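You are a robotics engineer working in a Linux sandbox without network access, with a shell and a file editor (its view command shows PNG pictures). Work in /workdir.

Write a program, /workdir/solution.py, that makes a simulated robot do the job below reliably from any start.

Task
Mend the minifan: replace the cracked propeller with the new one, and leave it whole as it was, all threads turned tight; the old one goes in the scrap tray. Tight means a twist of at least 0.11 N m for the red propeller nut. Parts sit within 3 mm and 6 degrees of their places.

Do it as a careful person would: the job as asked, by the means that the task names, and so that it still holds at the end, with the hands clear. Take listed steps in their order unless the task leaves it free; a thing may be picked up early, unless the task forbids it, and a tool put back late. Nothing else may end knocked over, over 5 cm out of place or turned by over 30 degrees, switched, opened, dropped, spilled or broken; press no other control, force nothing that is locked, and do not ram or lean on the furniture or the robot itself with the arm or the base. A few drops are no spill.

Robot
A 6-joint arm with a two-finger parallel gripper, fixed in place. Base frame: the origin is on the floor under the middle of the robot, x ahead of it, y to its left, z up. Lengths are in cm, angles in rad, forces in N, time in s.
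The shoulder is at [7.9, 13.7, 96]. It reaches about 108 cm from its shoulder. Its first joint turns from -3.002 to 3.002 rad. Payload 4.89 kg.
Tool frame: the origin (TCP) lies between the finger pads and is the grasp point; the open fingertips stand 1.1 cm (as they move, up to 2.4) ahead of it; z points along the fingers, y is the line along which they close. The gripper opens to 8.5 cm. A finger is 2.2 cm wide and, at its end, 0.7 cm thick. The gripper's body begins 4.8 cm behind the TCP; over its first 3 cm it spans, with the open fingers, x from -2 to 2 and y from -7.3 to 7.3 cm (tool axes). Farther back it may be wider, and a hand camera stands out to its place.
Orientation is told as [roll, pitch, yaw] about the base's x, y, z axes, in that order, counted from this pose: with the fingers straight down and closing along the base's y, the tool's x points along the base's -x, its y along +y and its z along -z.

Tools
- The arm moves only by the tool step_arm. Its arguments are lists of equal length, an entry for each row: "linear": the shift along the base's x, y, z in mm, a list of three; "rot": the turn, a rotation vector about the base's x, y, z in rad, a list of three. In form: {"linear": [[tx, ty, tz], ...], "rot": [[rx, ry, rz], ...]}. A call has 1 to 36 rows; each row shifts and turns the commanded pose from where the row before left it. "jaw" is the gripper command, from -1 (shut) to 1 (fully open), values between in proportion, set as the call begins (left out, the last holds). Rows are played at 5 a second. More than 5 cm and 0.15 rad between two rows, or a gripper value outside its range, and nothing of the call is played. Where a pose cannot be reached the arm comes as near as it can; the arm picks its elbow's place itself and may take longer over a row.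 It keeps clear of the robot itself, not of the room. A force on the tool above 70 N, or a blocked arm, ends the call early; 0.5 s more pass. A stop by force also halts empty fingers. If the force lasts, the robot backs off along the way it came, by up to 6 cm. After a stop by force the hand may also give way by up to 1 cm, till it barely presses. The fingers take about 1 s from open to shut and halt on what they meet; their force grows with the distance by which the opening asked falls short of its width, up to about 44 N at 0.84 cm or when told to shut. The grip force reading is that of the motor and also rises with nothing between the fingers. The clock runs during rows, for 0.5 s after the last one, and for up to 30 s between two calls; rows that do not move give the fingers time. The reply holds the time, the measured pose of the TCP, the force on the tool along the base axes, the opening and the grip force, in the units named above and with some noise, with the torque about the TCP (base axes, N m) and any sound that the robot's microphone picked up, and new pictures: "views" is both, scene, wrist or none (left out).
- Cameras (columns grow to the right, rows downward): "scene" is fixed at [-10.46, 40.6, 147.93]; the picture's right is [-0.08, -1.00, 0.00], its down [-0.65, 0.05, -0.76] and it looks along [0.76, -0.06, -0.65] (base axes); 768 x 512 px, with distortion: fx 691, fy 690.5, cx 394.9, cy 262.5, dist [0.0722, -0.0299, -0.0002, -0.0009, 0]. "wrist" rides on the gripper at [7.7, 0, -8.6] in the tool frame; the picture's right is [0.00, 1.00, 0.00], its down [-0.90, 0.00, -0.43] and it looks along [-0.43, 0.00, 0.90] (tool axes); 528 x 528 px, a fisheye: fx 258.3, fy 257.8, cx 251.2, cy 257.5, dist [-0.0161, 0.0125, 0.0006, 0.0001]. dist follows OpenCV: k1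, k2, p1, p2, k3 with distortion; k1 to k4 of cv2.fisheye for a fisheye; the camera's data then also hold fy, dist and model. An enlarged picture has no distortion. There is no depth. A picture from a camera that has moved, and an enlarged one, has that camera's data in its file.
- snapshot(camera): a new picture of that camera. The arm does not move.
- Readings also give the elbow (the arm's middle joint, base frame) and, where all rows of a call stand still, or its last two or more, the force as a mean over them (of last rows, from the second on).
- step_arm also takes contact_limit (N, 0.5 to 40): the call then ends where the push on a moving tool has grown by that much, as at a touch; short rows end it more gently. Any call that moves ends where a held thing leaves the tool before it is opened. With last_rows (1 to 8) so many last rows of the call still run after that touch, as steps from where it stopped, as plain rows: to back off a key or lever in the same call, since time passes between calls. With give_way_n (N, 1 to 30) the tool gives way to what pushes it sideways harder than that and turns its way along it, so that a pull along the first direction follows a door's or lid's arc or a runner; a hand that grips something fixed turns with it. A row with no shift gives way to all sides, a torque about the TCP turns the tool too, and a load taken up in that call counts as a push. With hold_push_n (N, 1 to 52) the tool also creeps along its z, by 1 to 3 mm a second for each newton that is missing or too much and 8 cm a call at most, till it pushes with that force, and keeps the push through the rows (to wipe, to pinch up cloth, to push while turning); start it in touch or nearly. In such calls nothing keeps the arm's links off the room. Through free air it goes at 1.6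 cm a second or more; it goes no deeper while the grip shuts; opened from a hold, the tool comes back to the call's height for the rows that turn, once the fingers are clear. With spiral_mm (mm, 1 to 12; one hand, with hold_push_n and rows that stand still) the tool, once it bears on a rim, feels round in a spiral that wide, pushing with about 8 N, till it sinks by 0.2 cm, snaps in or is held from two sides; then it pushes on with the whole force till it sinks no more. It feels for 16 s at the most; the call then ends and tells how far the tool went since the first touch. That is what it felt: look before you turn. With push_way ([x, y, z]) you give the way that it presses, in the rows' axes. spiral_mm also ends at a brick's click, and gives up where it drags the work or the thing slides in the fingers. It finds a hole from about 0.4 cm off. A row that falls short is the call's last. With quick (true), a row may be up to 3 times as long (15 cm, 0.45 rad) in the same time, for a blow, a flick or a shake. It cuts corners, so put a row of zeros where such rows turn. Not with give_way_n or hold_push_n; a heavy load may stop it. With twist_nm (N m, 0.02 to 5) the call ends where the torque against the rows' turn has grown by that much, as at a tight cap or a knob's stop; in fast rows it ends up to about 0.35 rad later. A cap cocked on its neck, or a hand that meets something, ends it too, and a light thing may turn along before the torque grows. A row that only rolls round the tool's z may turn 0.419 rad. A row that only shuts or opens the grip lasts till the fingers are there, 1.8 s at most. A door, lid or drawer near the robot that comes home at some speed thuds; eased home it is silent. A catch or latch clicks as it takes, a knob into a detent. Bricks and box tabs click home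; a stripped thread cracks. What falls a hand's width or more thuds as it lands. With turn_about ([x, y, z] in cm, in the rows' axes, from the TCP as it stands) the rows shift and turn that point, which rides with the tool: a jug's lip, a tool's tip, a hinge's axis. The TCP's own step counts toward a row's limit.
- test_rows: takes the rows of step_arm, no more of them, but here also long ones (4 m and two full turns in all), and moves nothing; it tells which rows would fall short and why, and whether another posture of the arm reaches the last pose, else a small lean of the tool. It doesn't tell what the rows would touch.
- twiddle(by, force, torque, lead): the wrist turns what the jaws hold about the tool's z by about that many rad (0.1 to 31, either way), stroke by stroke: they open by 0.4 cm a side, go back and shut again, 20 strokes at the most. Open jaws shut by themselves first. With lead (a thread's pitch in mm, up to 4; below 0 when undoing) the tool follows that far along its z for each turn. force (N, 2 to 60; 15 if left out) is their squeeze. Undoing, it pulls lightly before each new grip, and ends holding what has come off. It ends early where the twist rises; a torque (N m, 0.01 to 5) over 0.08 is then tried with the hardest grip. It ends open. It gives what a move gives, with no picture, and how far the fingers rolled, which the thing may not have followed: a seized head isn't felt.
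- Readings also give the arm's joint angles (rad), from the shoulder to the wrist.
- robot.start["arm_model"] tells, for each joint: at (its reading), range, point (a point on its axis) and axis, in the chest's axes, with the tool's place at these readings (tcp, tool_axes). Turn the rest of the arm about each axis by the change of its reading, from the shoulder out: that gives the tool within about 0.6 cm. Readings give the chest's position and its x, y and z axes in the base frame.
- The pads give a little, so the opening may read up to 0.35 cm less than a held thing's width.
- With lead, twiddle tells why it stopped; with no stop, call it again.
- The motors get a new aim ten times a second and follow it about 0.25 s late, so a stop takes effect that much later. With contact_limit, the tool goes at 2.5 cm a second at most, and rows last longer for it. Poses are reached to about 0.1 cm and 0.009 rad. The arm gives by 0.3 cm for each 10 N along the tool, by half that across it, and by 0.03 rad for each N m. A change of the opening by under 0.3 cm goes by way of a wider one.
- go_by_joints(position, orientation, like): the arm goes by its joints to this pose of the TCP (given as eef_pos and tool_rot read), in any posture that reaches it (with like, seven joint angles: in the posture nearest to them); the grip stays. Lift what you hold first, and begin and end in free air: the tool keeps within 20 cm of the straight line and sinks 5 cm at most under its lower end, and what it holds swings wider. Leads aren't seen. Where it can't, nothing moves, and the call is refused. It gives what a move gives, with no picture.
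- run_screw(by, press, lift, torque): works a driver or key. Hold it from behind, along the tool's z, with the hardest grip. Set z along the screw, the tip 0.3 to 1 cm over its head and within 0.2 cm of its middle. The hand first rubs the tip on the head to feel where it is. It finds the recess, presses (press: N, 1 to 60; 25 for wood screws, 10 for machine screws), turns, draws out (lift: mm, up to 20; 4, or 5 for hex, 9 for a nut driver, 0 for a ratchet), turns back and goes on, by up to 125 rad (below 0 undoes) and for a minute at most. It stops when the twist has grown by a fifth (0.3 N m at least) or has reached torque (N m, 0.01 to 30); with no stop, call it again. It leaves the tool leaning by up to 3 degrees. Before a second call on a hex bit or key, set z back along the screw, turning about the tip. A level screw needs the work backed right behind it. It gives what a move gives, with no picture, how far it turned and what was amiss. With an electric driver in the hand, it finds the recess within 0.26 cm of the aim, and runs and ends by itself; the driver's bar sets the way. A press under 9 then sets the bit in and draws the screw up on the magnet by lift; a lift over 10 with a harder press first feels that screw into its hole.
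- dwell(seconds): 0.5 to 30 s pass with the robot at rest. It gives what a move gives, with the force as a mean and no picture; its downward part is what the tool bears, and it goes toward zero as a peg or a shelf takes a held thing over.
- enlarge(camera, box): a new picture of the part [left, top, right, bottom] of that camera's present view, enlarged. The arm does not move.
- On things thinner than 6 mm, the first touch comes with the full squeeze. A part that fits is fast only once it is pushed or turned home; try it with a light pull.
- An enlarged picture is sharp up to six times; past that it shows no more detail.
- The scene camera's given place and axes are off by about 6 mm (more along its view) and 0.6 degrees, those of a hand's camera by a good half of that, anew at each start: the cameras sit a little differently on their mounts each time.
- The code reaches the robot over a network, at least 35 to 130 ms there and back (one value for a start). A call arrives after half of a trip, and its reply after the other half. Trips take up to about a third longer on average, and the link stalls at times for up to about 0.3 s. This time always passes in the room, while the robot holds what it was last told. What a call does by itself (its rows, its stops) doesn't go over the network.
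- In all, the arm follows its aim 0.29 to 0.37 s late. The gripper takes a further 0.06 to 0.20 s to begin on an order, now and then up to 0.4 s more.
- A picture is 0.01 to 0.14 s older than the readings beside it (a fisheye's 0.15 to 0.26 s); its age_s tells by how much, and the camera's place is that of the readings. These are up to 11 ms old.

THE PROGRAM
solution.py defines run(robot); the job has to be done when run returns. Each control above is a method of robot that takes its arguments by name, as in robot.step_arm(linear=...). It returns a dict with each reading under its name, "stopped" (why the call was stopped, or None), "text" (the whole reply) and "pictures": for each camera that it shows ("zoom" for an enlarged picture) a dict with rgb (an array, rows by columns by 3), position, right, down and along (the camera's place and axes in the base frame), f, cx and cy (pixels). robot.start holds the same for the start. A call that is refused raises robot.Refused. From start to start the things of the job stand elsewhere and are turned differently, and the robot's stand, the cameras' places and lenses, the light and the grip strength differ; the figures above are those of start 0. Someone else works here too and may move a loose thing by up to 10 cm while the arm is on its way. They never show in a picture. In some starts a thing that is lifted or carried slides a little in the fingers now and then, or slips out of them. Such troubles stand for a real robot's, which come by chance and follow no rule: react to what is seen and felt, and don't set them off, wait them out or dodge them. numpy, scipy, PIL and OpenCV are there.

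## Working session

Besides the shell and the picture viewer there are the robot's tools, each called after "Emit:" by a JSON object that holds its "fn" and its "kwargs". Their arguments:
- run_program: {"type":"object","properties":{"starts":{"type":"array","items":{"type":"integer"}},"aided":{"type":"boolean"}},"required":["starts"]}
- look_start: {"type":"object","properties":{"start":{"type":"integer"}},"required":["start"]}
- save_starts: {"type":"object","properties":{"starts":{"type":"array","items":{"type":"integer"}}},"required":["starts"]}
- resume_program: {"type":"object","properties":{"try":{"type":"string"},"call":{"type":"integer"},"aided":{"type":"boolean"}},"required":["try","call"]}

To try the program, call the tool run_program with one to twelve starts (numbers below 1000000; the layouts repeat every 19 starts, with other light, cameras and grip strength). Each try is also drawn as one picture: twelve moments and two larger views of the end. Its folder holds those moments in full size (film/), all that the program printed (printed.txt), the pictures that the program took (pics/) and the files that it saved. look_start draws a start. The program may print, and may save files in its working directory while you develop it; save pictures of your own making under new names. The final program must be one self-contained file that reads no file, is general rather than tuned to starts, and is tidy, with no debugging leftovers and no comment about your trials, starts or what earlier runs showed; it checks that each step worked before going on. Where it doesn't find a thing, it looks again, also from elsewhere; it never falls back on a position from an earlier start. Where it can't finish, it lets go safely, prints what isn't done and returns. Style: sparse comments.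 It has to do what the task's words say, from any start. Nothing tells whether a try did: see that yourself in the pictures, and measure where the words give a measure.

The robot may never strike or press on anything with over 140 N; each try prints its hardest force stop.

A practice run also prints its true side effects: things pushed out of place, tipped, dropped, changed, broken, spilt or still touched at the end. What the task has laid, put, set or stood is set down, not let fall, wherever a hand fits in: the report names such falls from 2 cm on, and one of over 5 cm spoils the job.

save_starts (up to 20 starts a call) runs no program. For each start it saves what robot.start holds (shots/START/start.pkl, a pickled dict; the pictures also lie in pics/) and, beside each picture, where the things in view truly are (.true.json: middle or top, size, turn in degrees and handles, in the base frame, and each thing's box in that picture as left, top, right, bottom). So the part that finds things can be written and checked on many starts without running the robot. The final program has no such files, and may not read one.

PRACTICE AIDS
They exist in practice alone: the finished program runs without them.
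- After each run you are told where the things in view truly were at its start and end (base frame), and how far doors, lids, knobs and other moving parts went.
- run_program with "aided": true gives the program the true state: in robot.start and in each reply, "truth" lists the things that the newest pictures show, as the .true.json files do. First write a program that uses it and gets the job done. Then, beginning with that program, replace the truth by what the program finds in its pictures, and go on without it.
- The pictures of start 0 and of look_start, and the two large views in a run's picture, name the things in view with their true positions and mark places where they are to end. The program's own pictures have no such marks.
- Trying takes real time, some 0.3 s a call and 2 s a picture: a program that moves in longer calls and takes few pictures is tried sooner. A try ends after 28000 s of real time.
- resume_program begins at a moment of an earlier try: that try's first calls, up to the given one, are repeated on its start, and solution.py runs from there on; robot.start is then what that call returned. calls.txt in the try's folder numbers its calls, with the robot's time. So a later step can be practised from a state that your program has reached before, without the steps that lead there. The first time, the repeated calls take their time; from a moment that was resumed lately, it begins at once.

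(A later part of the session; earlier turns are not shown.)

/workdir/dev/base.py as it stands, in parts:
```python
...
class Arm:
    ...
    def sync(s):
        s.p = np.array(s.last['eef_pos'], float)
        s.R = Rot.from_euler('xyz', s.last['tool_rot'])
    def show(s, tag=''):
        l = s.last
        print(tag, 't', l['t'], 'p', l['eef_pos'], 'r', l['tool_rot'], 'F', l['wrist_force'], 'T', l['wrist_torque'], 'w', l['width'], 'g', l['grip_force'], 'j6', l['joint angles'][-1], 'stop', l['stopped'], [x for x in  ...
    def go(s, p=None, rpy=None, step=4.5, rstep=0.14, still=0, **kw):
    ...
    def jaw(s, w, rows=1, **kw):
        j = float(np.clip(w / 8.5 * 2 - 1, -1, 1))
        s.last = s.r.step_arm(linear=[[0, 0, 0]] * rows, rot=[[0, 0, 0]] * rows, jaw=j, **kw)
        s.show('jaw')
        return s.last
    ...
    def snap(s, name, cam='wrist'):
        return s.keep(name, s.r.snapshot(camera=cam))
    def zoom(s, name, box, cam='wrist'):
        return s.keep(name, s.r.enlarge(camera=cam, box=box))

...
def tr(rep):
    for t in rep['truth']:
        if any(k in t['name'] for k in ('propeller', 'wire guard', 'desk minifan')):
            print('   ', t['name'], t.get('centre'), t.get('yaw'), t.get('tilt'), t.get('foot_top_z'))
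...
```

View /tmp/a.png

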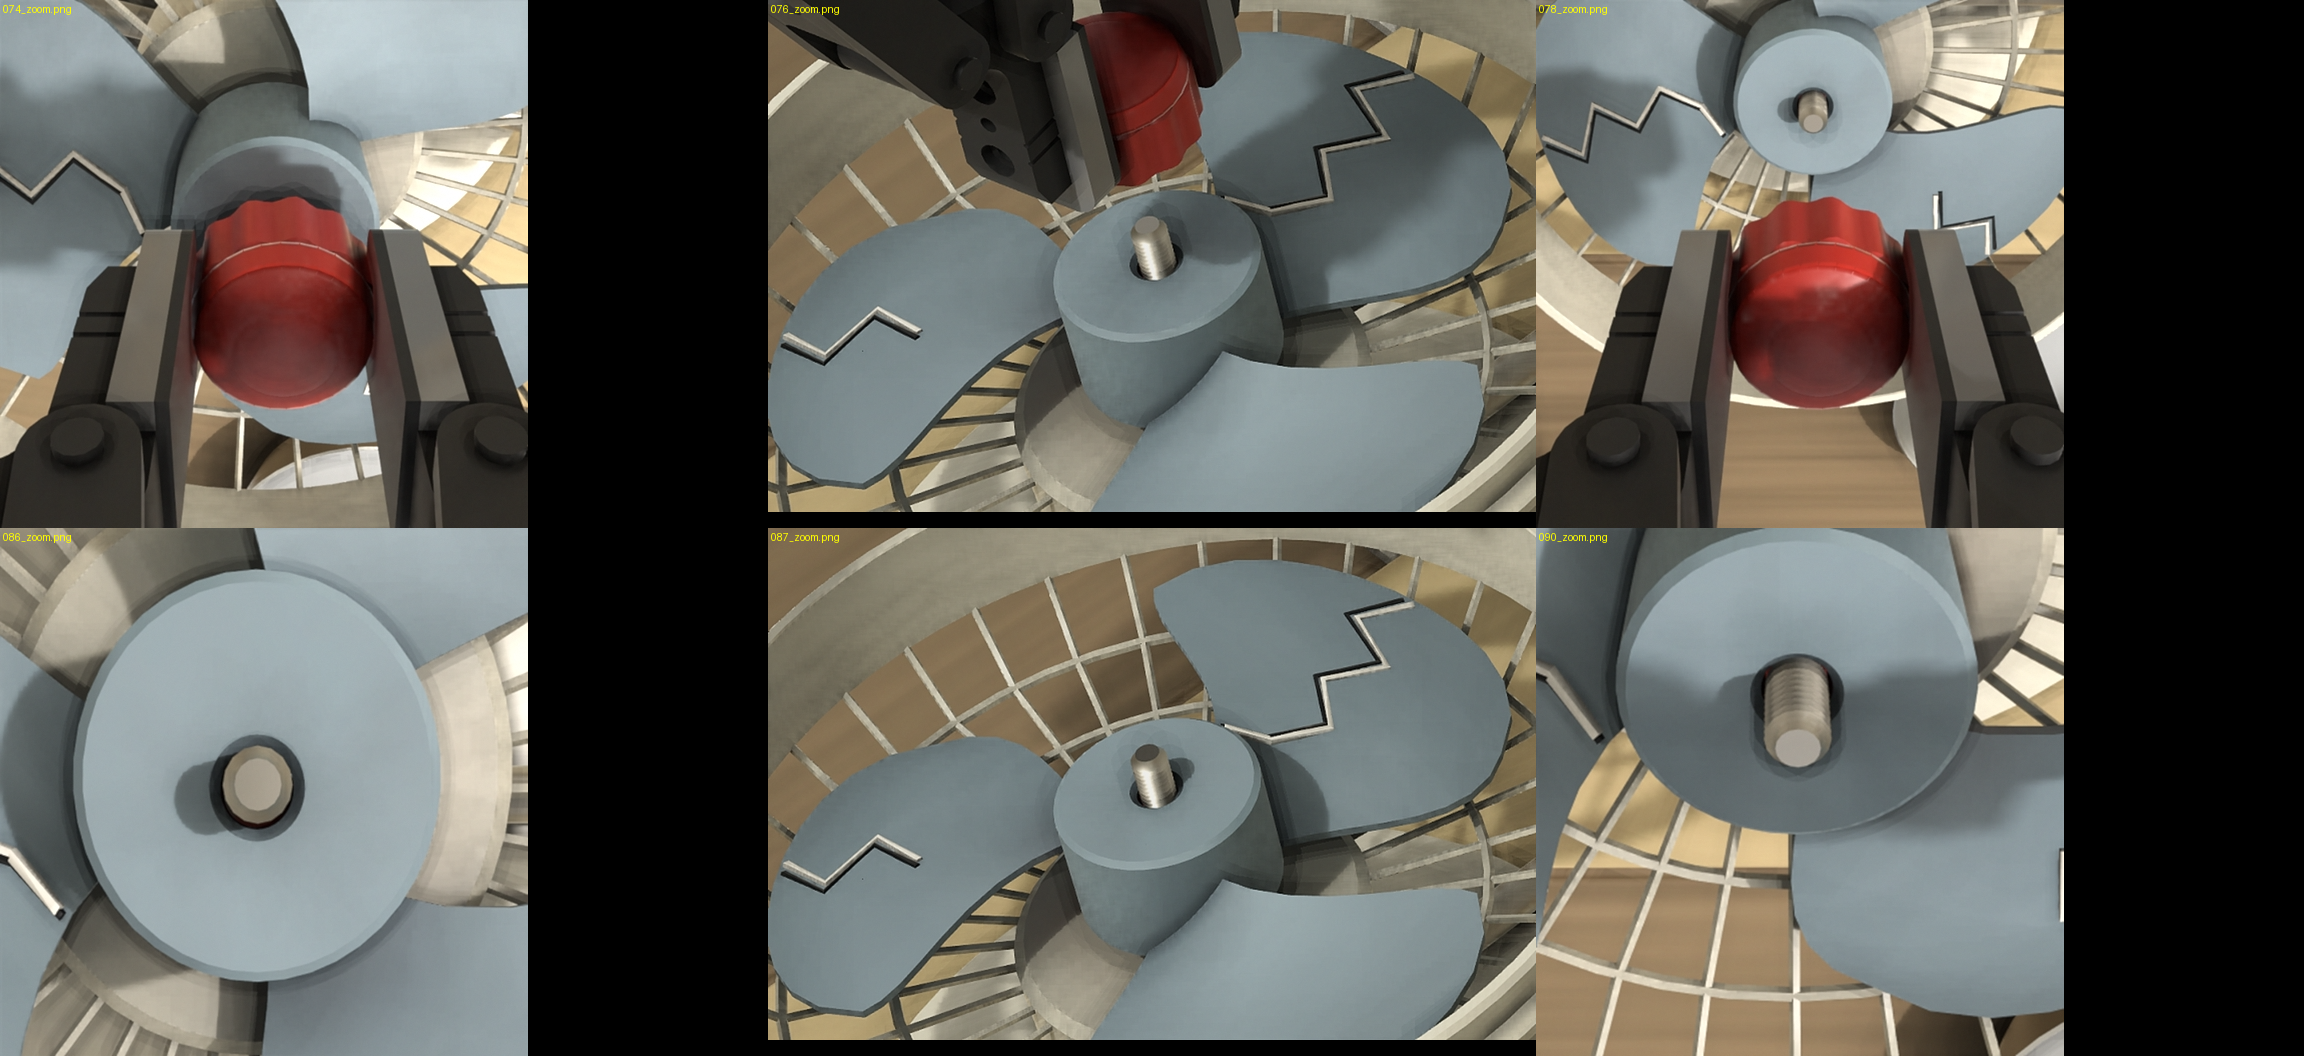

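View /tmp/b.png

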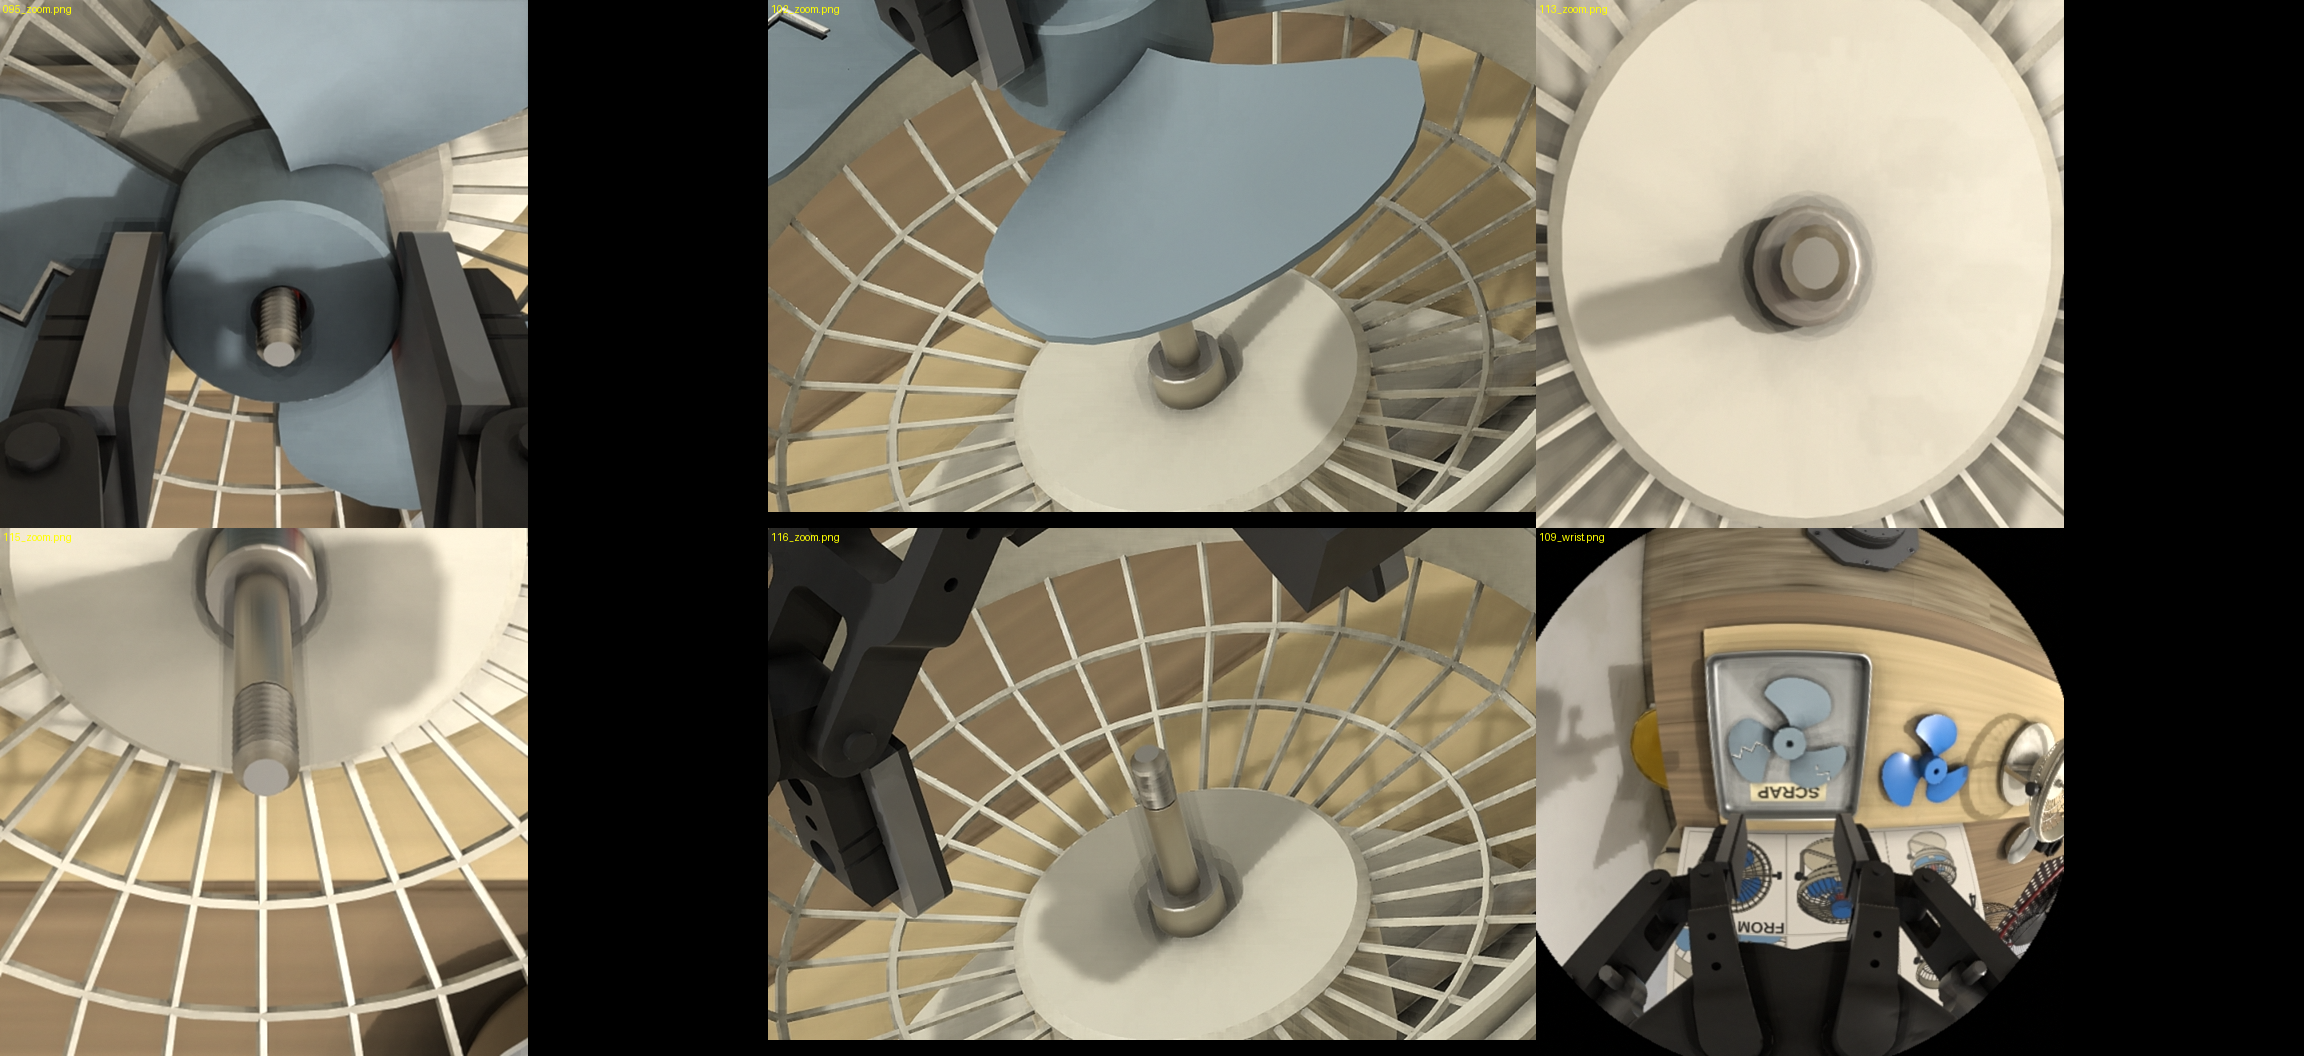

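```bash
cd /workdir/dev; cat >> base.py <<'EOF'
def exact(a, p, rpy=None, tol=0.03, n=4):
    p = np.array(p, float)
    a.go(p, rpy, still=1)
    for i in range(n):
        e = p - np.array(a.last['eef_pos'])
        if np.abs(e[:2]).max() < tol: break
        a.go(a.p + e, still=1)
EOF
cat > e6.py <<'EOF'
def run(robot):
    a = Arm(robot)
    g = np.array([47.72, 60.52, 0])
    y = np.pi / 4
    a.go(g + Z * 92)
    q = np.array([63.42, 46.08, 0])
    a.go(q + Z * 92)
    a.go(q + Z * 80, jaw=4.5/8.5*2-1)
    exact(a, q + Z * 76.7)
    a.jaw(0, rows=5)
    a.zoom('w1z', [180, 220, 320, 360])
    a.go(q + Z * 92)
    a.go(g + Z * 92)
    exact(a, g + Z * 88.3)
    tr(a.zoom('w2z', [180, 220, 320, 360]))
    for i in range(8):
        a.go(a.p - Z * 0.55, step=0.2, contact_limit=6, still=2)
        if a.last['stopped']: break
    tr(a.zoom('w3z', [180, 220, 320, 360]))
    a.jaw(4.5)
    a.go(g + Z * 92)
    tr(a.zoom('w4z', [180, 160, 320, 300]))
    q = np.array([32.2, 61.8, 0])
    a.go(q + Z * 92)
    a.go(q + Z * 80)
    exact(a, q + Z * 75.6)
    a.jaw(0, rows=5)
    a.go(q + Z * 92)
    a.go(g + Z * 92)
    exact(a, g + Z * 87.3)
    tr(a.zoom('w5z', [180, 220, 320, 360]))
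    for i in range(8):
        a.go(a.p - Z * 0.2, step=0.1, contact_limit=4, still=2)
        if a.last['stopped']: break
    tr(a.zoom('w6z', [180, 220, 320, 360]))
EOF
cat base.py e6.py > ../solution.py; cat ../runs/006_start0/calls.txt | tail -1
```

```text
95 338.6 s enlarge
```

Emit:
{"fn": "resume_program", "kwargs": {"try": "006_start0", "call": 95, "aided": true}}

```text
start 0: the program ran to its end; ended at 406 s after 51 calls; force stops 0; side effects: desk nut is still touched; picture: runs/007_start0/film.png
truly, at the start (base frame, cm): new propeller middle [63.4, 45.7, 74.1], turned -34.0 degrees; red propeller nut middle [47.7, 60.5, 84.1], turned -45.0 degrees; small wire guard middle [47.7, 60.5, 85.0], turned -45.0 degrees; cracked propeller middle [47.6, 60.1, 81.9], turned -45.0 degrees; scrap tray top [73.9, 31.5, 73.3], turned -45.0 degrees
truly, at the end (base frame, cm): new propeller middle [47.8, 60.1, 81.9], turned -34.0 degrees; red propeller nut middle [47.7, 60.5, 84.7], turned -56.0 degrees; small wire guard middle [30.1, 75.3, 75.1], turned -45.0 degrees; cracked propeller middle [73.7, 31.1, 74.5], turned -44.0 degrees; scrap tray top [73.9, 31.5, 73.3], turned -45.0 degrees; desk minifan middle [47.7, 60.5, 78.5], turned -45.0 degrees; repair board middle [51.2, 54.1, 72.4], turned -45.0 degrees; steel parts dish middle [53.7, 77.8, 73.3], turned -45.0 degrees; spinner nut middle [48.0, 86.3, 73.3], turned -45.0 degrees; left table drawer middle [32.1, 75.7, 61.1], slid to 0.0 (shut 0.0, open 30.0); right table drawer middle [64.3, 43.5, 61.1], slid to 0.0 (shut 0.0, open 30.0); grease brush middle [34.2, 90.8, 72.4], turned -45.0 degrees; guard nut middle [43.1, 94.1, 72.8], turned -45.0 degrees; minifan leaflet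 middle [84.9, 51.7, 85.3], turned -45.0 degrees; scrap tray middle [73.9, 31.5, 74.0], turned -45.0 degrees
truly, parts that move: left table drawer slides from 0 (shut) to 300 (open) mm: 0 at the start, 0 to 0 on the way, 0 at the end; right table drawer slides from 0 (shut) to 300 (open) mm: 0 at the start, 0 to 0 on the way, 0 at the end
57, 92.01] r [0.0, -0.002, 0.785] F [-0.3, 0.9, 0.5] T [-0.01, -0.01, -0.01] w 2.56 g 43.6 j6 0.183 stop None []
go t 392.6 p [47.92, 60.42, 92.06] r [0.0, -0.002, 0.785] F [0.1, -0.8, -0.6] T [0.01, 0.01, 0.01] w 2.56 g 44.4 j6 -0.005 stop None []
go t 393.9 p [47.61, 60.45, 87.31] r [0.0, -0.002, 0.785] F [0.1, -0.2, -1.1] T [-0.01, 0.01, 0.01] w 2.56 g 43.8 j6 -0.002 stop None []
go t 395.1 p [47.81, 60.59, 87.3] r [0.0, -0.002, 0.785] F [-0.5, 0.1, 0.3] T [0.0, -0.03, -0.02] w 2.56 g 43.9 j6 -0.002 stop None []
go t 396.2 p [47.68, 60.5, 87.3] r [0.0, -0.002, 0.785] F [-0.7, -0.3, 0.9] T [-0.02, 0.0, 0.02] w 2.56 g 43.9 j6 -0.002 stop None []
go t 397.4 p [47.68, 60.5, 87.29] r [0.0, -0.002, 0.785] F [0.0, -0.2, -0.6] T [-0.01, 0.01, -0.02] w 2.56 g 43.5 j6 -0.002 stop None []
go t 398.6 p [47.75, 60.57, 87.32] r [0.0, -0.002, 0.785] F [0.0, 0.0, -0.8] T [0.01, 0.02, 0.02] w 2.56 g 44.1 j6 -0.002 stop None []
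    new propeller [47.7, 60.1, 81.9] -34.0 0 [80.7, 83.1]
    red propeller nut [47.7, 60.5, 85.6] -55.0 0 [84.6, 86.6]
    small wire guard [30.1, 75.3, 75.1] -45.0 0 [72.9, 77.3]
    cracked propeller [73.7, 31.1, 74.5] -44.0 0 [73.3, 75.7]
    desk minifan [47.7, 60.5, 78.4] -45.0 0 [72.9, 84.0]
go t 400.4 p [47.82, 60.64, 87.11] r [0.0, -0.002, 0.785] F [-0.1, -0.3, -0.5] T [0.02, 0.03, 0.0] w 2.56 g 44.3 j6 -0.002 stop None ['mean force: [0.02, 0.0, -0.29]']
go t 402.1 p [47.8, 60.54, 86.8] r [0.0, -0.002, 0.785] F [0.0, -0.4, 0.2] T [0.0, -0.01, 0.0] w 2.56 g 43.6 j6 -0.002 stop None ['mean force: [-0.26, -0.13, -0.14]']
go t 403.9 p [47.82, 60.6, 86.68] r [0.0, -0.002, 0.785] F [0.1, 0.4, -0.5] T [-0.03, 0.02, 0.01] w 2.56 g 43.8 j6 -0.002 stop None ['mean force: [-0.11, 0.36, 0.07]']
go t 405.6 p [47.75, 60.52, 86.39] r [0.004, -0.002, 0.785] F [-1.4, -2.4, -0.5] T [0.17, 0.13, 0.02] w 2.56 g 43.7 j6 -0.003 stop stopped in row 5: the force on the tool changed by as much as was asked; the commanded pose now lies on the row's line, as far along as the tool got ['mean force: [-0.74, -1.38, -0.24]', "stopped in row 5: the force on the tool changed by as much as was asked; the commanded pose now lies on the row's line, as far along as the tool got"]
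    new propeller [47.8, 60.1, 81.9] -34.0 0 [80.7, 83.1]
    red propeller nut [47.7, 60.5, 84.7] -56.0 0 [83.7, 85.6]
    small wire guard [30.1, 75.3, 75.1] -45.0 0 [72.9, 77.3]
    cracked propeller [73.7, 31.1, 74.5] -44.0 0 [73.3, 75.7]
    desk minifan [47.7, 60.5, 78.5] -45.0 0 [72.9, 84.0]
```

```bash
cd /workdir; cut -c1-190 runs/007_start0/printed.txt | grep -v 'guard\|cracked\|minifan'
```

```text
go t 339.8 p [47.8, 60.57, 92.02] r [0.0, -0.002, 0.786] F [0.6, 0.9, 0.2] T [-0.02, -0.01, 0.0] w 8.49 g 0.0 j6 -0.002 stop None []
go t 342.5 p [63.34, 46.14, 92.13] r [0.0, -0.002, 0.786] F [0.3, 0.8, 0.5] T [0.0, -0.02, -0.01] w 8.49 g 0.0 j6 -0.291 stop None []
go t 344.8 p [63.62, 46.1, 80.09] r [0.0, -0.002, 0.786] F [-0.2, -0.2, -0.5] T [0.0, 0.01, 0.0] w 4.47 g 0.1 j6 -0.293 stop None []
go t 346.0 p [63.49, 46.2, 76.89] r [0.0, -0.002, 0.786] F [0.2, 0.1, -0.7] T [0.0, 0.01, 0.01] w 4.47 g 0.0 j6 -0.291 stop None []
go t 347.1 p [63.35, 46.11, 76.68] r [0.0, -0.002, 0.786] F [0.2, -0.1, 0.5] T [-0.01, 0.05, -0.03] w 4.47 g 0.1 j6 -0.291 stop None []
go t 348.3 p [63.46, 46.0, 76.7] r [0.0, -0.002, 0.786] F [-0.6, 0.4, 0.0] T [0.02, 0.01, -0.02] w 4.47 g 0.1 j6 -0.293 stop None []
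go t 349.4 p [63.46, 46.0, 76.7] r [0.0, -0.002, 0.786] F [0.1, 0.2, 0.5] T [0.0, -0.01, 0.0] w 4.47 g 0.0 j6 -0.293 stop None []
go t 350.6 p [63.46, 46.11, 76.65] r [0.0, -0.002, 0.786] F [-1.4, -0.2, 0.3] T [0.04, -0.04, 0.01] w 4.47 g 0.1 j6 -0.293 stop None []
jaw t 352.9 p [63.46, 46.11, 76.69] r [0.0, -0.002, 0.786] F [0.3, 0.4, 2.1] T [0.02, 0.0, -0.03] w 3.31 g 43.5 j6 -0.291 stop None ['mean force: [0.01, -0.47, 1.57]']
go t 354.6 p [63.5, 45.96, 92.09] r [0.0, -0.002, 0.786] F [0.1, 0.2, 0.1] T [0.01, 0.01, 0.0] w 3.31 g 43.9 j6 -0.295 stop None []
go t 356.3 p [47.59, 60.69, 92.25] r [-0.001, -0.002, 0.786] F [-0.2, -0.1, 0.5] T [0.02, -0.01, -0.05] w 3.31 g 43.9 j6 0.002 stop None []
go t 357.5 p [47.69, 60.58, 88.5] r [0.0, -0.002, 0.786] F [0.3, 0.9, -0.5] T [0.01, 0.0, 0.02] w 3.31 g 43.9 j6 0.0 stop None []
go t 358.6 p [47.7, 60.58, 88.29] r [0.0, -0.002, 0.786] F [0.3, -0.1, 0.0] T [0.0, 0.01, 0.02] w 3.31 g 43.9 j6 0.0 stop None []
go t 359.8 p [47.71, 60.48, 88.3] r [0.0, -0.002, 0.786] F [0.1, 0.2, 1.1] T [0.02, -0.03, -0.02] w 3.31 g 43.3 j6 -0.002 stop None []
go t 360.9 p [47.7, 60.48, 88.3] r [0.0, -0.002, 0.786] F [0.0, 0.1, -0.6] T [0.03, 0.03, -0.02] w 3.31 g 44.2 j6 -0.002 stop None []
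go t 362.1 p [47.82, 60.49, 88.27] r [0.0, -0.002, 0.786] F [-0.1, -0.4, 0.4] T [0.0, 0.0, -0.02] w 3.31 g 43.6 j6 -0.003 stop None []
    new propeller [47.8, 60.0, 85.7] -34.0 0 [84.4, 86.9]
    red propeller nut [32.2, 61.8, 73.8] -55.0 0 [72.9, 74.8]
go t 363.9 p [47.8, 60.45, 87.71] r [0.0, -0.002, 0.786] F [0.3, 0.8, -0.8] T [0.0, -0.02, 0.03] w 3.31 g 43.6 j6 -0.003 stop None ['mean force: [0.2, 0.08, -0.32]']
go t 365.7 p [47.79, 60.53, 87.16] r [0.003, 0.0, 0.785] F [-1.5, 1.5, 0.0] T [0.03, 0.11, 0.01] w 3.31 g 44.0 j6 -0.003 stop None ['mean force: [-1.9, 1.15, 0.38]']
go t 367.4 p [47.81, 60.55, 86.7] r [0.002, 0.0, 0.785] F [-2.2, 0.8, -0.2] T [0.05, 0.1, 0.02] w 3.31 g 43.3 j6 -0.003 stop None ['mean force: [-2.03, 0.51, 0.48]']
go t 369.2 p [47.77, 60.52, 86.14] r [0.0, -0.002, 0.785] F [-0.9, 2.0, 0.2] T [0.01, 0.03, 0.01] w 3.31 g 44.1 j6 -0.002 stop None ['mean force: [-0.55, 0.93, -0.15]']
go t 370.9 p [47.79, 60.51, 85.62] r [0.004, -0.002, 0.785] F [-3.3, 2.2, 0.2] T [0.09, 0.1, -0.01] w 3.31 g 43.7 j6 -0.005 stop None ['mean force: [-2.52, 2.3, 0.81]']
go t 372.7 p [47.8, 60.55, 84.98] r [0.002, 0.0, 0.785] F [-2.4, 0.7, 1.0] T [0.04, 0.06, -0.01] w 3.31 g 43.8 j6 -0.003 stop None ['mean force: [-1.85, 0.61, 0.34]']
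go t 374.4 p [47.8, 60.5, 84.52] r [0.004, -0.002, 0.785] F [-2.8, 2.3, 0.9] T [0.07, 0.08, -0.03] w 3.31 g 43.5 j6 -0.005 stop None ['mean force: [-2.87, 1.93, 1.33]']
go t 375.8 p [47.81, 60.52, 84.52] r [0.0, -0.002, 0.785] F [-0.9, 0.5, 0.2] T [0.04, 0.07, 0.01] w 3.31 g 44.1 j6 -0.002 stop stopped in row 4: the force on the tool changed by as much as w
    new propeller [47.8, 60.1, 81.9] -34.0 0 [80.7, 83.1]
    red propeller nut [32.2, 61.8, 73.8] -55.0 0 [72.9, 74.8]
jaw t 377.2 p [47.81, 60.52, 84.52] r [0.0, -0.002, 0.785] F [0.0, 0.1, 0.7] T [-0.05, 0.01, 0.02] w 4.51 g 0.0 j6 -0.002 stop None ['mean force: [-0.16, -0.19, 0.08]']
go t 378.4 p [47.77, 60.36, 91.85] r [0.0, -0.003, 0.785] F [0.9, -0.5, -0.3] T [-0.01, -0.03, 0.01] w 4.51 g 0.0 j6 -0.003 stop None []
    new propeller [47.7, 60.1, 81.9] -34.0 0 [80.7, 83.1]
    red propeller nut [32.2, 61.8, 73.8] -55.0 0 [72.9, 74.8]
go t 380.0 p [32.27, 61.89, 92.02] r [-0.001, -0.003, 0.785] F [0.0, -0.4, -0.1] T [0.01, -0.02, 0.01] w 4.51 g 0.2 j6 0.183 stop None []
go t 381.4 p [31.98, 61.94, 80.12] r [0.0, 0.0, 0.785] F [0.9, -0.3, -0.4] T [-0.02, -0.02, -0.04] w 4.51 g 0.0 j6 0.187 stop None []
go t 382.5 p [31.99, 61.95, 75.63] r [0.0, -0.002, 0.785] F [-0.1, -0.1, -0.2] T [0.04, -0.02, 0.01] w 4.51 g 0.0 j6 0.187 stop None []
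go t 383.7 p [32.27, 61.75, 75.53] r [0.0, -0.002, 0.785] F [-0.3, 0.2, -0.2] T [-0.01, 0.02, 0.03] w 4.51 g 0.1 j6 0.182 stop None []
go t 384.8 p [32.28, 61.76, 75.62] r [0.0, -0.002, 0.785] F [-0.5, 0.7, -0.2] T [0.01, -0.01, 0.01] w 4.51 g 0.0 j6 0.182 stop None []
go t 386.0 p [32.15, 61.78, 75.63] r [0.0, -0.002, 0.785] F [0.5, 0.0, 0.0] T [-0.02, 0.02, 0.01] w 4.51 g 0.1 j6 0.183 stop None []
go t 387.1 p [32.27, 61.78, 75.62] r [0.0, -0.002, 0.785] F [0.4, -0.4, -0.2] T [-0.03, -0.03, 0.02] w 4.51 g 0.0 j6 0.182 stop None []
jaw t 389.5 p [32.28, 61.83, 75.56] r [0.0, -0.002, 0.785] F [-0.2, -0.8, 0.9] T [-0.03, 0.01, 0.05] w 2.56 g 43.9 j6 0.183 stop None ['mean force: [-0.12, -0.01, 0.31]']
go t 391.0 p [32.12, 61.57, 92.01] r [0.0, -0.002, 0.785] F [-0.3, 0.9, 0.5] T [-0.01, -0.01, -0.01] w 2.56 g 43.6 j6 0.183 stop None []
go t 392.6 p [47.92, 60.42, 92.06] r [0.0, -0.002, 0.785] F [0.1, -0.8, -0.6] T [0.01, 0.01, 0.01] w 2.56 g 44.4 j6 -0.005 stop None []
go t 393.9 p [47.61, 60.45, 87.31] r [0.0, -0.002, 0.785] F [0.1, -0.2, -1.1] T [-0.01, 0.01, 0.01] w 2.56 g 43.8 j6 -0.002 stop None []
go t 395.1 p [47.81, 60.59, 87.3] r [0.0, -0.002, 0.785] F [-0.5, 0.1, 0.3] T [0.0, -0.03, -0.02] w 2.56 g 43.9 j6 -0.002 stop None []
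go t 396.2 p [47.68, 60.5, 87.3] r [0.0, -0.002, 0.785] F [-0.7, -0.3, 0.9] T [-0.02, 0.0, 0.02] w 2.56 g 43.9 j6 -0.002 stop None []
go t 397.4 p [47.68, 60.5, 87.29] r [0.0, -0.002, 0.785] F [0.0, -0.2, -0.6] T [-0.01, 0.01, -0.02] w 2.56 g 43.5 j6 -0.002 stop None []
go t 398.6 p [47.75, 60.57, 87.32] r [0.0, -0.002, 0.785] F [0.0, 0.0, -0.8] T [0.01, 0.02, 0.02] w 2.56 g 44.1 j6 -0.002 stop None []
    new propeller [47.7, 60.1, 81.9] -34.0 0 [80.7, 83.1]
    red propeller nut [47.7, 60.5, 85.6] -55.0 0 [84.6, 86.6]
go t 400.4 p [47.82, 60.64, 87.11] r [0.0, -0.002, 0.785] F [-0.1, -0.3, -0.5] T [0.02, 0.03, 0.0] w 2.56 g 44.3 j6 -0.002 stop None ['mean force: [0.02, 0.0, -0.29]']
go t 402.1 p [47.8, 60.54, 86.8] r [0.0, -0.002, 0.785] F [0.0, -0.4, 0.2] T [0.0, -0.01, 0.0] w 2.56 g 43.6 j6 -0.002 stop None ['mean force: [-0.26, -0.13, -0.14]']
go t 403.9 p [47.82, 60.6, 86.68] r [0.0, -0.002, 0.785] F [0.1, 0.4, -0.5] T [-0.03, 0.02, 0.01] w 2.56 g 43.8 j6 -0.002 stop None ['mean force: [-0.11, 0.36, 0.07]']
go t 405.6 p [47.75, 60.52, 86.39] r [0.004, -0.002, 0.785] F [-1.4, -2.4, -0.5] T [0.17, 0.13, 0.02] w 2.56 g 43.7 j6 -0.003 stop stopped in row 5: the force on the tool changed by as much 
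    new propeller [47.8, 60.1, 81.9] -34.0 0 [80.7, 83.1]
    red propeller nut [47.7, 60.5, 84.7] -56.0 0 [83.7, 85.6]
```

```bash
cd /workdir/dev; cat > e7.py <<'EOF'
def run(robot):
    a = Arm(robot)
    g = np.array([47.72, 60.52, 0])
    y = np.pi / 4
    for i in range(3):
        a.last = robot.twiddle(by=20, force=25, lead=1.0, torque=0.16)
        a.sync(); a.show('tw')
        tr(a.zoom('z%d' % i, [180, 220, 320, 360]))
        if a.last['stopped']: break
    a.jaw(0, rows=5)
    y = a.last['tool_rot'][2]
    for i in range(30):
        a.go(rpy=[0, 0, y - 0.03 * (i + 1)], still=2)
    tr(a.zoom('zz', [180, 220, 320, 360]))
EOF
cat base.py e7.py > ../solution.py; cat ../runs/007_start0/calls.txt | tail -1
```

```text
146 405.6 s enlarge
```

Emit:
{"fn": "resume_program", "kwargs": {"try": "007_start0", "call": 146, "aided": true}}

```text
start 0: the program ran to its end; ended at 621 s after 38 calls; force stops 0; side effects: desk nut is still touched; picture: runs/008_start0/film.png
truly, at the start (base frame, cm): new propeller middle [63.4, 45.7, 74.1], turned -34.0 degrees; red propeller nut middle [47.7, 60.5, 84.1], turned -45.0 degrees; small wire guard middle [47.7, 60.5, 85.0], turned -45.0 degrees; cracked propeller middle [47.6, 60.1, 81.9], turned -45.0 degrees; scrap tray top [73.9, 31.5, 73.3], turned -45.0 degrees
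truly, at the end (base frame, cm): new propeller middle [47.8, 60.1, 81.9], turned -44.0 degrees; red propeller nut middle [47.8, 60.5, 84.1], turned -67.0 degrees; small wire guard middle [30.1, 75.3, 75.1], turned -45.0 degrees; cracked propeller middle [73.7, 31.1, 74.5], turned -44.0 degrees; scrap tray top [73.9, 31.5, 73.3], turned -45.0 degrees; desk minifan middle [47.8, 60.5, 78.4], turned -56.0 degrees; repair board middle [51.2, 54.1, 72.4], turned -45.0 degrees; steel parts dish middle [53.7, 77.8, 73.3], turned -45.0 degrees; spinner nut middle [48.0, 86.3, 73.3], turned -45.0 degrees; left table drawer middle [32.1, 75.7, 61.1], slid to 0.0 (shut 0.0, open 30.0); right table drawer middle [64.3, 43.5, 61.1], slid to 0.0 (shut 0.0, open 30.0); grease brush middle [34.2, 90.8, 72.4], turned -45.0 degrees; guard nut middle [43.1, 94.1, 72.8], turned -45.0 degrees; minifan leaflet middle [84.9, 51.7, 85.3], turned -45.0 degrees; scrap tray middle [73.9, 31.5, 74.0], turned -45.0 degrees
truly, parts that move: left table drawer slides from 0 (shut) to 300 (open) mm: 0 at the start, 0 to 0 on the way, 0 at the end; right table drawer slides from 0 (shut) to 300 (open) mm: 0 at the start, 0 to 0 on the way, 0 at the end
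rce: [-2.19, -0.15, 1.95]']
go t 604.8 p [47.77, 60.46, 86.14] r [-0.002, 0.004, 0.133] F [0.0, 0.8, 2.3] T [0.04, 0.01, 0.34] w 2.57 g 43.6 j6 0.649 stop None ['mean force: [-0.28, 0.12, 2.23]']
go t 606.1 p [47.75, 60.46, 86.15] r [-0.002, 0.004, 0.108] F [-0.2, 0.0, 1.2] T [-0.02, 0.0, 0.37] w 2.57 g 43.7 j6 0.675 stop None ['mean force: [0.12, 0.07, 0.5]']
go t 607.5 p [47.76, 60.46, 86.14] r [-0.002, 0.004, 0.077] F [1.2, 1.3, 1.5] T [-0.05, 0.02, 0.42] w 2.57 g 43.6 j6 0.707 stop None ['mean force: [0.04, -0.3, 2.29]']
go t 608.8 p [47.76, 60.46, 86.14] r [0.0, 0.003, 0.043] F [0.4, 0.1, 2.3] T [0.01, -0.01, 0.42] w 2.57 g 43.7 j6 0.738 stop None ['mean force: [0.1, -0.13, 2.53]']
go t 610.2 p [47.75, 60.46, 86.14] r [-0.001, 0.002, 0.012] F [0.1, 0.4, 2.7] T [0.0, -0.02, 0.46] w 2.57 g 43.7 j6 0.77 stop None ['mean force: [0.34, -0.17, 2.53]']
go t 611.5 p [47.74, 60.46, 86.14] r [0.0, 0.004, -0.012] F [-0.7, 0.0, 0.7] T [0.06, -0.01, 0.4] w 2.57 g 43.7 j6 0.796 stop None ['mean force: [-0.28, 0.35, 0.35]']
go t 612.9 p [47.74, 60.46, 86.14] r [0.0, 0.003, -0.047] F [0.4, 0.5, -0.3] T [0.01, 0.02, 0.4] w 2.6 g 43.4 j6 0.829 stop None ['mean force: [0.0, -0.22, -0.04]']
go t 614.2 p [47.73, 60.47, 86.14] r [-0.002, 0.004, -0.073] F [0.0, 0.3, -0.1] T [-0.03, -0.05, 0.4] w 2.6 g 43.9 j6 0.855 stop None ['mean force: [0.1, -0.13, 0.0]']
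go t 615.6 p [47.73, 60.47, 86.14] r [0.0, 0.004, -0.11] F [-0.1, -1.0, 0.9] T [-0.01, 0.02, 0.41] w 2.6 g 43.7 j6 0.892 stop None ['mean force: [-0.08, 0.05, 0.22]']
go t 616.9 p [47.73, 60.47, 86.14] r [0.002, 0.002, -0.138] F [0.4, 0.1, 0.9] T [-0.01, -0.01, 0.15] w 2.6 g 43.6 j6 0.922 stop None ['mean force: [0.07, -0.16, 0.33]']
go t 618.3 p [47.72, 60.47, 86.14] r [0.0, 0.002, -0.168] F [0.0, 0.3, 0.7] T [-0.01, 0.01, 0.32] w 2.6 g 43.9 j6 0.949 stop None ['mean force: [-0.02, -0.05, -0.24]']
go t 619.6 p [47.72, 60.48, 86.14] r [0.0, 0.003, -0.197] F [0.2, -0.2, 0.5] T [-0.06, -0.01, 0.27] w 2.6 g 44.0 j6 0.981 stop None ['mean force: [0.3, 0.06, -0.04]']
go t 621.0 p [47.72, 60.48, 86.14] r [0.0, 0.003, -0.225] F [1.4, 1.3, -0.1] T [0.01, 0.0, 0.22] w 2.6 g 43.5 j6 1.009 stop None ['mean force: [-0.26, -0.15, 0.05]']
    new propeller [47.8, 60.1, 81.9] -44.0 0 [80.7, 83.1]
    red propeller nut [47.8, 60.5, 84.1] -67.0 0 [83.1, 85.0]
    small wire guard [30.1, 75.3, 75.1] -45.0 0 [72.9, 77.3]
    cracked propeller [73.7, 31.1, 74.5] -44.0 0 [73.3, 75.7]
    desk minifan [47.8, 60.5, 78.4] -56.0 0 [72.9, 84.0]
```

```bash
cd /workdir; cat runs/008_start0/printed.txt | grep -v 'guard\|cracked' | sed 's/\[.mean force[^]]*\].//' | cut -c1-330
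```

```text
tw t 473.9 p [47.67, 60.46, 86.26] r [0.005, -0.013, -1.827] F [-0.1, -0.2, 0.9] T [0.02, 0.0, -0.02] w 3.83 g 0.0 j6 2.615 stop None , 'fingers rolled: 18.326', 'strokes: 7']
    new propeller [47.7, 60.1, 81.9] -34.0 0 [80.7, 83.1]
    red propeller nut [47.7, 60.5, 84.4] -28.0 0 [83.4, 85.3]
    desk minifan [47.7, 60.5, 78.4] -45.0 0 [72.9, 84.0]
tw t 540.6 p [47.72, 60.53, 86.1] r [-0.009, -0.007, -1.827] F [0.7, -0.1, -0.2] T [0.0, -0.03, 0.0] w 3.83 g 0.0 j6 2.609 stop None , 'fingers rolled: 15.708', 'strokes: 6']
    new propeller [47.7, 60.1, 81.9] -34.0 0 [80.7, 83.1]
    red propeller nut [47.7, 60.5, 84.1] 151.0 0 [83.2, 85.1]
    desk minifan [47.7, 60.5, 78.4] -45.0 0 [72.9, 84.0]
tw t 578.1 p [47.73, 60.48, 86.13] r [0.009, 0.018, 0.661] F [1.3, -0.7, -0.3] T [-0.03, 0.0, 0.03] w 3.83 g 0.1 j6 0.119 stop the twist at the wrist rose to the torque asked for , 'fingers rolled: 3.56', 'strokes: 4', 'stopped: the twist at the wrist rose to the torque asked for']
    new propeller [47.7, 60.1, 81.9] -41.0 0 [80.7, 83.1]
    red propeller nut [47.7, 60.5, 84.1] -64.0 0 [83.1, 85.0]
    desk minifan [47.7, 60.5, 78.4] -53.0 0 [72.9, 84.0]
jaw t 580.4 p [47.73, 60.48, 86.13] r [0.009, 0.017, 0.665] F [-0.1, -0.7, 0.8] T [0.0, 0.02, 0.06] w 2.57 g 43.6 j6 0.115 stop None ]
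go t 581.7 p [47.69, 60.46, 86.14] r [0.005, 0.0, 0.649] F [0.1, -0.1, 0.3] T [-0.03, 0.0, 0.36] w 2.57 g 43.8 j6 0.133 stop None ]
go t 583.1 p [47.76, 60.48, 86.15] r [0.004, 0.0, 0.614] F [-2.1, 1.3, 0.2] T [-0.04, 0.02, 0.26] w 2.57 g 43.4 j6 0.168 stop None ]
go t 584.4 p [47.77, 60.49, 86.16] r [0.003, 0.0, 0.585] F [0.7, 0.6, -0.1] T [0.02, -0.01, 0.45] w 2.57 g 43.9 j6 0.197 stop None ]
go t 585.8 p [47.79, 60.45, 86.16] r [0.002, -0.002, 0.552] F [1.1, 2.3, 0.2] T [-0.07, -0.03, 0.33] w 2.57 g 43.8 j6 0.23 stop None ]
go t 587.1 p [47.79, 60.44, 86.15] r [0.002, -0.002, 0.527] F [0.3, 0.2, -0.1] T [0.0, 0.05, 0.38] w 2.57 g 43.4 j6 0.255 stop None ]
go t 588.5 p [47.79, 60.44, 86.16] r [0.002, -0.002, 0.492] F [0.0, -0.7, 0.3] T [0.05, -0.02, 0.35] w 2.61 g 44.3 j6 0.29 stop None ]
go t 589.9 p [47.79, 60.44, 86.16] r [0.002, -0.002, 0.466] F [0.8, 0.0, -0.1] T [-0.05, -0.04, 0.3] w 2.61 g 43.7 j6 0.316 stop None ]
go t 591.2 p [47.76, 60.44, 86.16] r [0.002, -0.002, 0.431] F [0.7, -0.2, -0.8] T [-0.07, -0.04, 0.36] w 2.61 g 43.8 j6 0.351 stop None ]
go t 592.6 p [47.76, 60.44, 86.15] r [-0.002, -0.002, 0.405] F [0.0, -0.5, -0.1] T [-0.02, 0.03, 0.3] w 2.61 g 43.6 j6 0.379 stop None ]
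go t 593.9 p [47.76, 60.44, 86.15] r [-0.002, -0.002, 0.372] F [0.4, -0.1, -0.2] T [0.01, 0.02, 0.25] w 2.61 g 43.5 j6 0.412 stop None ]
go t 595.3 p [47.76, 60.44, 86.15] r [-0.002, -0.002, 0.344] F [0.9, 0.2, 0.4] T [0.04, 0.01, 0.25] w 2.61 g 43.5 j6 0.44 stop None ]
go t 596.6 p [47.77, 60.45, 86.15] r [-0.002, -0.003, 0.313] F [0.4, 0.3, 2.4] T [0.03, 0.0, 0.16] w 2.54 g 43.5 j6 0.471 stop None ]
go t 598.0 p [47.73, 60.44, 86.15] r [0.0, -0.003, 0.279] F [2.3, -1.3, 1.0] T [0.07, -0.03, 0.19] w 2.54 g 44.1 j6 0.504 stop None ]
go t 599.3 p [47.71, 60.43, 86.15] r [0.0, -0.003, 0.25] F [-0.7, 0.2, 0.6] T [-0.02, -0.02, 0.18] w 2.54 g 44.0 j6 0.536 stop None ]
go t 600.7 p [47.73, 60.45, 86.15] r [-0.002, 0.003, 0.215] F [0.8, -3.1, 1.0] T [-0.05, -0.01, 0.15] w 2.54 g 43.8 j6 0.567 stop None ]
go t 602.0 p [47.72, 60.45, 86.15] r [-0.003, 0.003, 0.191] F [0.5, 0.0, -0.3] T [0.04, -0.01, 0.24] w 2.51 g 44.1 j6 0.593 stop None ]
go t 603.4 p [47.75, 60.46, 86.15] r [-0.002, 0.006, 0.161] F [-1.8, 0.0, 2.5] T [-0.02, -0.03, 0.22] w 2.57 g 43.7 j6 0.623 stop None ]
go t 604.8 p [47.77, 60.46, 86.14] r [-0.002, 0.004, 0.133] F [0.0, 0.8, 2.3] T [0.04, 0.01, 0.34] w 2.57 g 43.6 j6 0.649 stop None ]
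go t 606.1 p [47.75, 60.46, 86.15] r [-0.002, 0.004, 0.108] F [-0.2, 0.0, 1.2] T [-0.02, 0.0, 0.37] w 2.57 g 43.7 j6 0.675 stop None ]
go t 607.5 p [47.76, 60.46, 86.14] r [-0.002, 0.004, 0.077] F [1.2, 1.3, 1.5] T [-0.05, 0.02, 0.42] w 2.57 g 43.6 j6 0.707 stop None ]
go t 608.8 p [47.76, 60.46, 86.14] r [0.0, 0.003, 0.043] F [0.4, 0.1, 2.3] T [0.01, -0.01, 0.42] w 2.57 g 43.7 j6 0.738 stop None ]
go t 610.2 p [47.75, 60.46, 86.14] r [-0.001, 0.002, 0.012] F [0.1, 0.4, 2.7] T [0.0, -0.02, 0.46] w 2.57 g 43.7 j6 0.77 stop None ]
go t 611.5 p [47.74, 60.46, 86.14] r [0.0, 0.004, -0.012] F [-0.7, 0.0, 0.7] T [0.06, -0.01, 0.4] w 2.57 g 43.7 j6 0.796 stop None ]
go t 612.9 p [47.74, 60.46, 86.14] r [0.0, 0.003, -0.047] F [0.4, 0.5, -0.3] T [0.01, 0.02, 0.4] w 2.6 g 43.4 j6 0.829 stop None ]
go t 614.2 p [47.73, 60.47, 86.14] r [-0.002, 0.004, -0.073] F [0.0, 0.3, -0.1] T [-0.03, -0.05, 0.4] w 2.6 g 43.9 j6 0.855 stop None ]
go t 615.6 p [47.73, 60.47, 86.14] r [0.0, 0.004, -0.11] F [-0.1, -1.0, 0.9] T [-0.01, 0.02, 0.41] w 2.6 g 43.7 j6 0.892 stop None ]
go t 616.9 p [47.73, 60.47, 86.14] r [0.002, 0.002, -0.138] F [0.4, 0.1, 0.9] T [-0.01, -0.01, 0.15] w 2.6 g 43.6 j6 0.922 stop None ]
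go t 618.3 p [47.72, 60.47, 86.14] r [0.0, 0.002, -0.168] F [0.0, 0.3, 0.7] T [-0.01, 0.01, 0.32] w 2.6 g 43.9 j6 0.949 stop None ]
go t 619.6 p [47.72, 60.48, 86.14] r [0.0, 0.003, -0.197] F [0.2, -0.2, 0.5] T [-0.06, -0.01, 0.27] w 2.6 g 44.0 j6 0.981 stop None ]
go t 621.0 p [47.72, 60.48, 86.14] r [0.0, 0.003, -0.225] F [1.4, 1.3, -0.1] T [0.01, 0.0, 0.22] w 2.6 g 43.5 j6 1.009 stop None ]
    new propeller [47.8, 60.1, 81.9] -44.0 0 [80.7, 83.1]
    red propeller nut [47.8, 60.5, 84.1] -67.0 0 [83.1, 85.0]
    desk minifan [47.8, 60.5, 78.4] -56.0 0 [72.9, 84.0]
```

```bash
cd /workdir/dev; cat > e8.py <<'EOF'
def run(robot):
    a = Arm(robot)
    g = np.array([47.75, 60.5, 0])
    y = np.pi / 4
    a.jaw(6)
    a.go(g + Z * 94, [0, 0, y])
    a.snap('w0')
    q = np.array([30.1, 75.3, 0])
    a.go(q + Z * 94)
    a.go(q + Z * 82)
    exact(a, q + Z * 78.3, n=1)
    a.jaw(0, rows=5)
    a.go(q + Z * 94)
    a.go(g + Z * 94)
    exact(a, g + Z * 89.8, n=1)
    tr(a.snap('w1'))
    for i in range(12):
        a.go(a.p - Z * 0.2, step=0.1, contact_limit=12, still=2)
        if a.last['stopped']: break
    tr(a.snap('w2'))
    a.zoom('s2', [100, 250, 270, 460], 'scene')
    for i in range(8):
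        a.go(a.p + Z * 0.1, still=3)
    tr(a.snap('w3'))
EOF
cat base.py e8.py > ../solution.py; cat ../runs/008_start0/calls.txt | tail -1
```

```text
184 621.0 s enlarge
```

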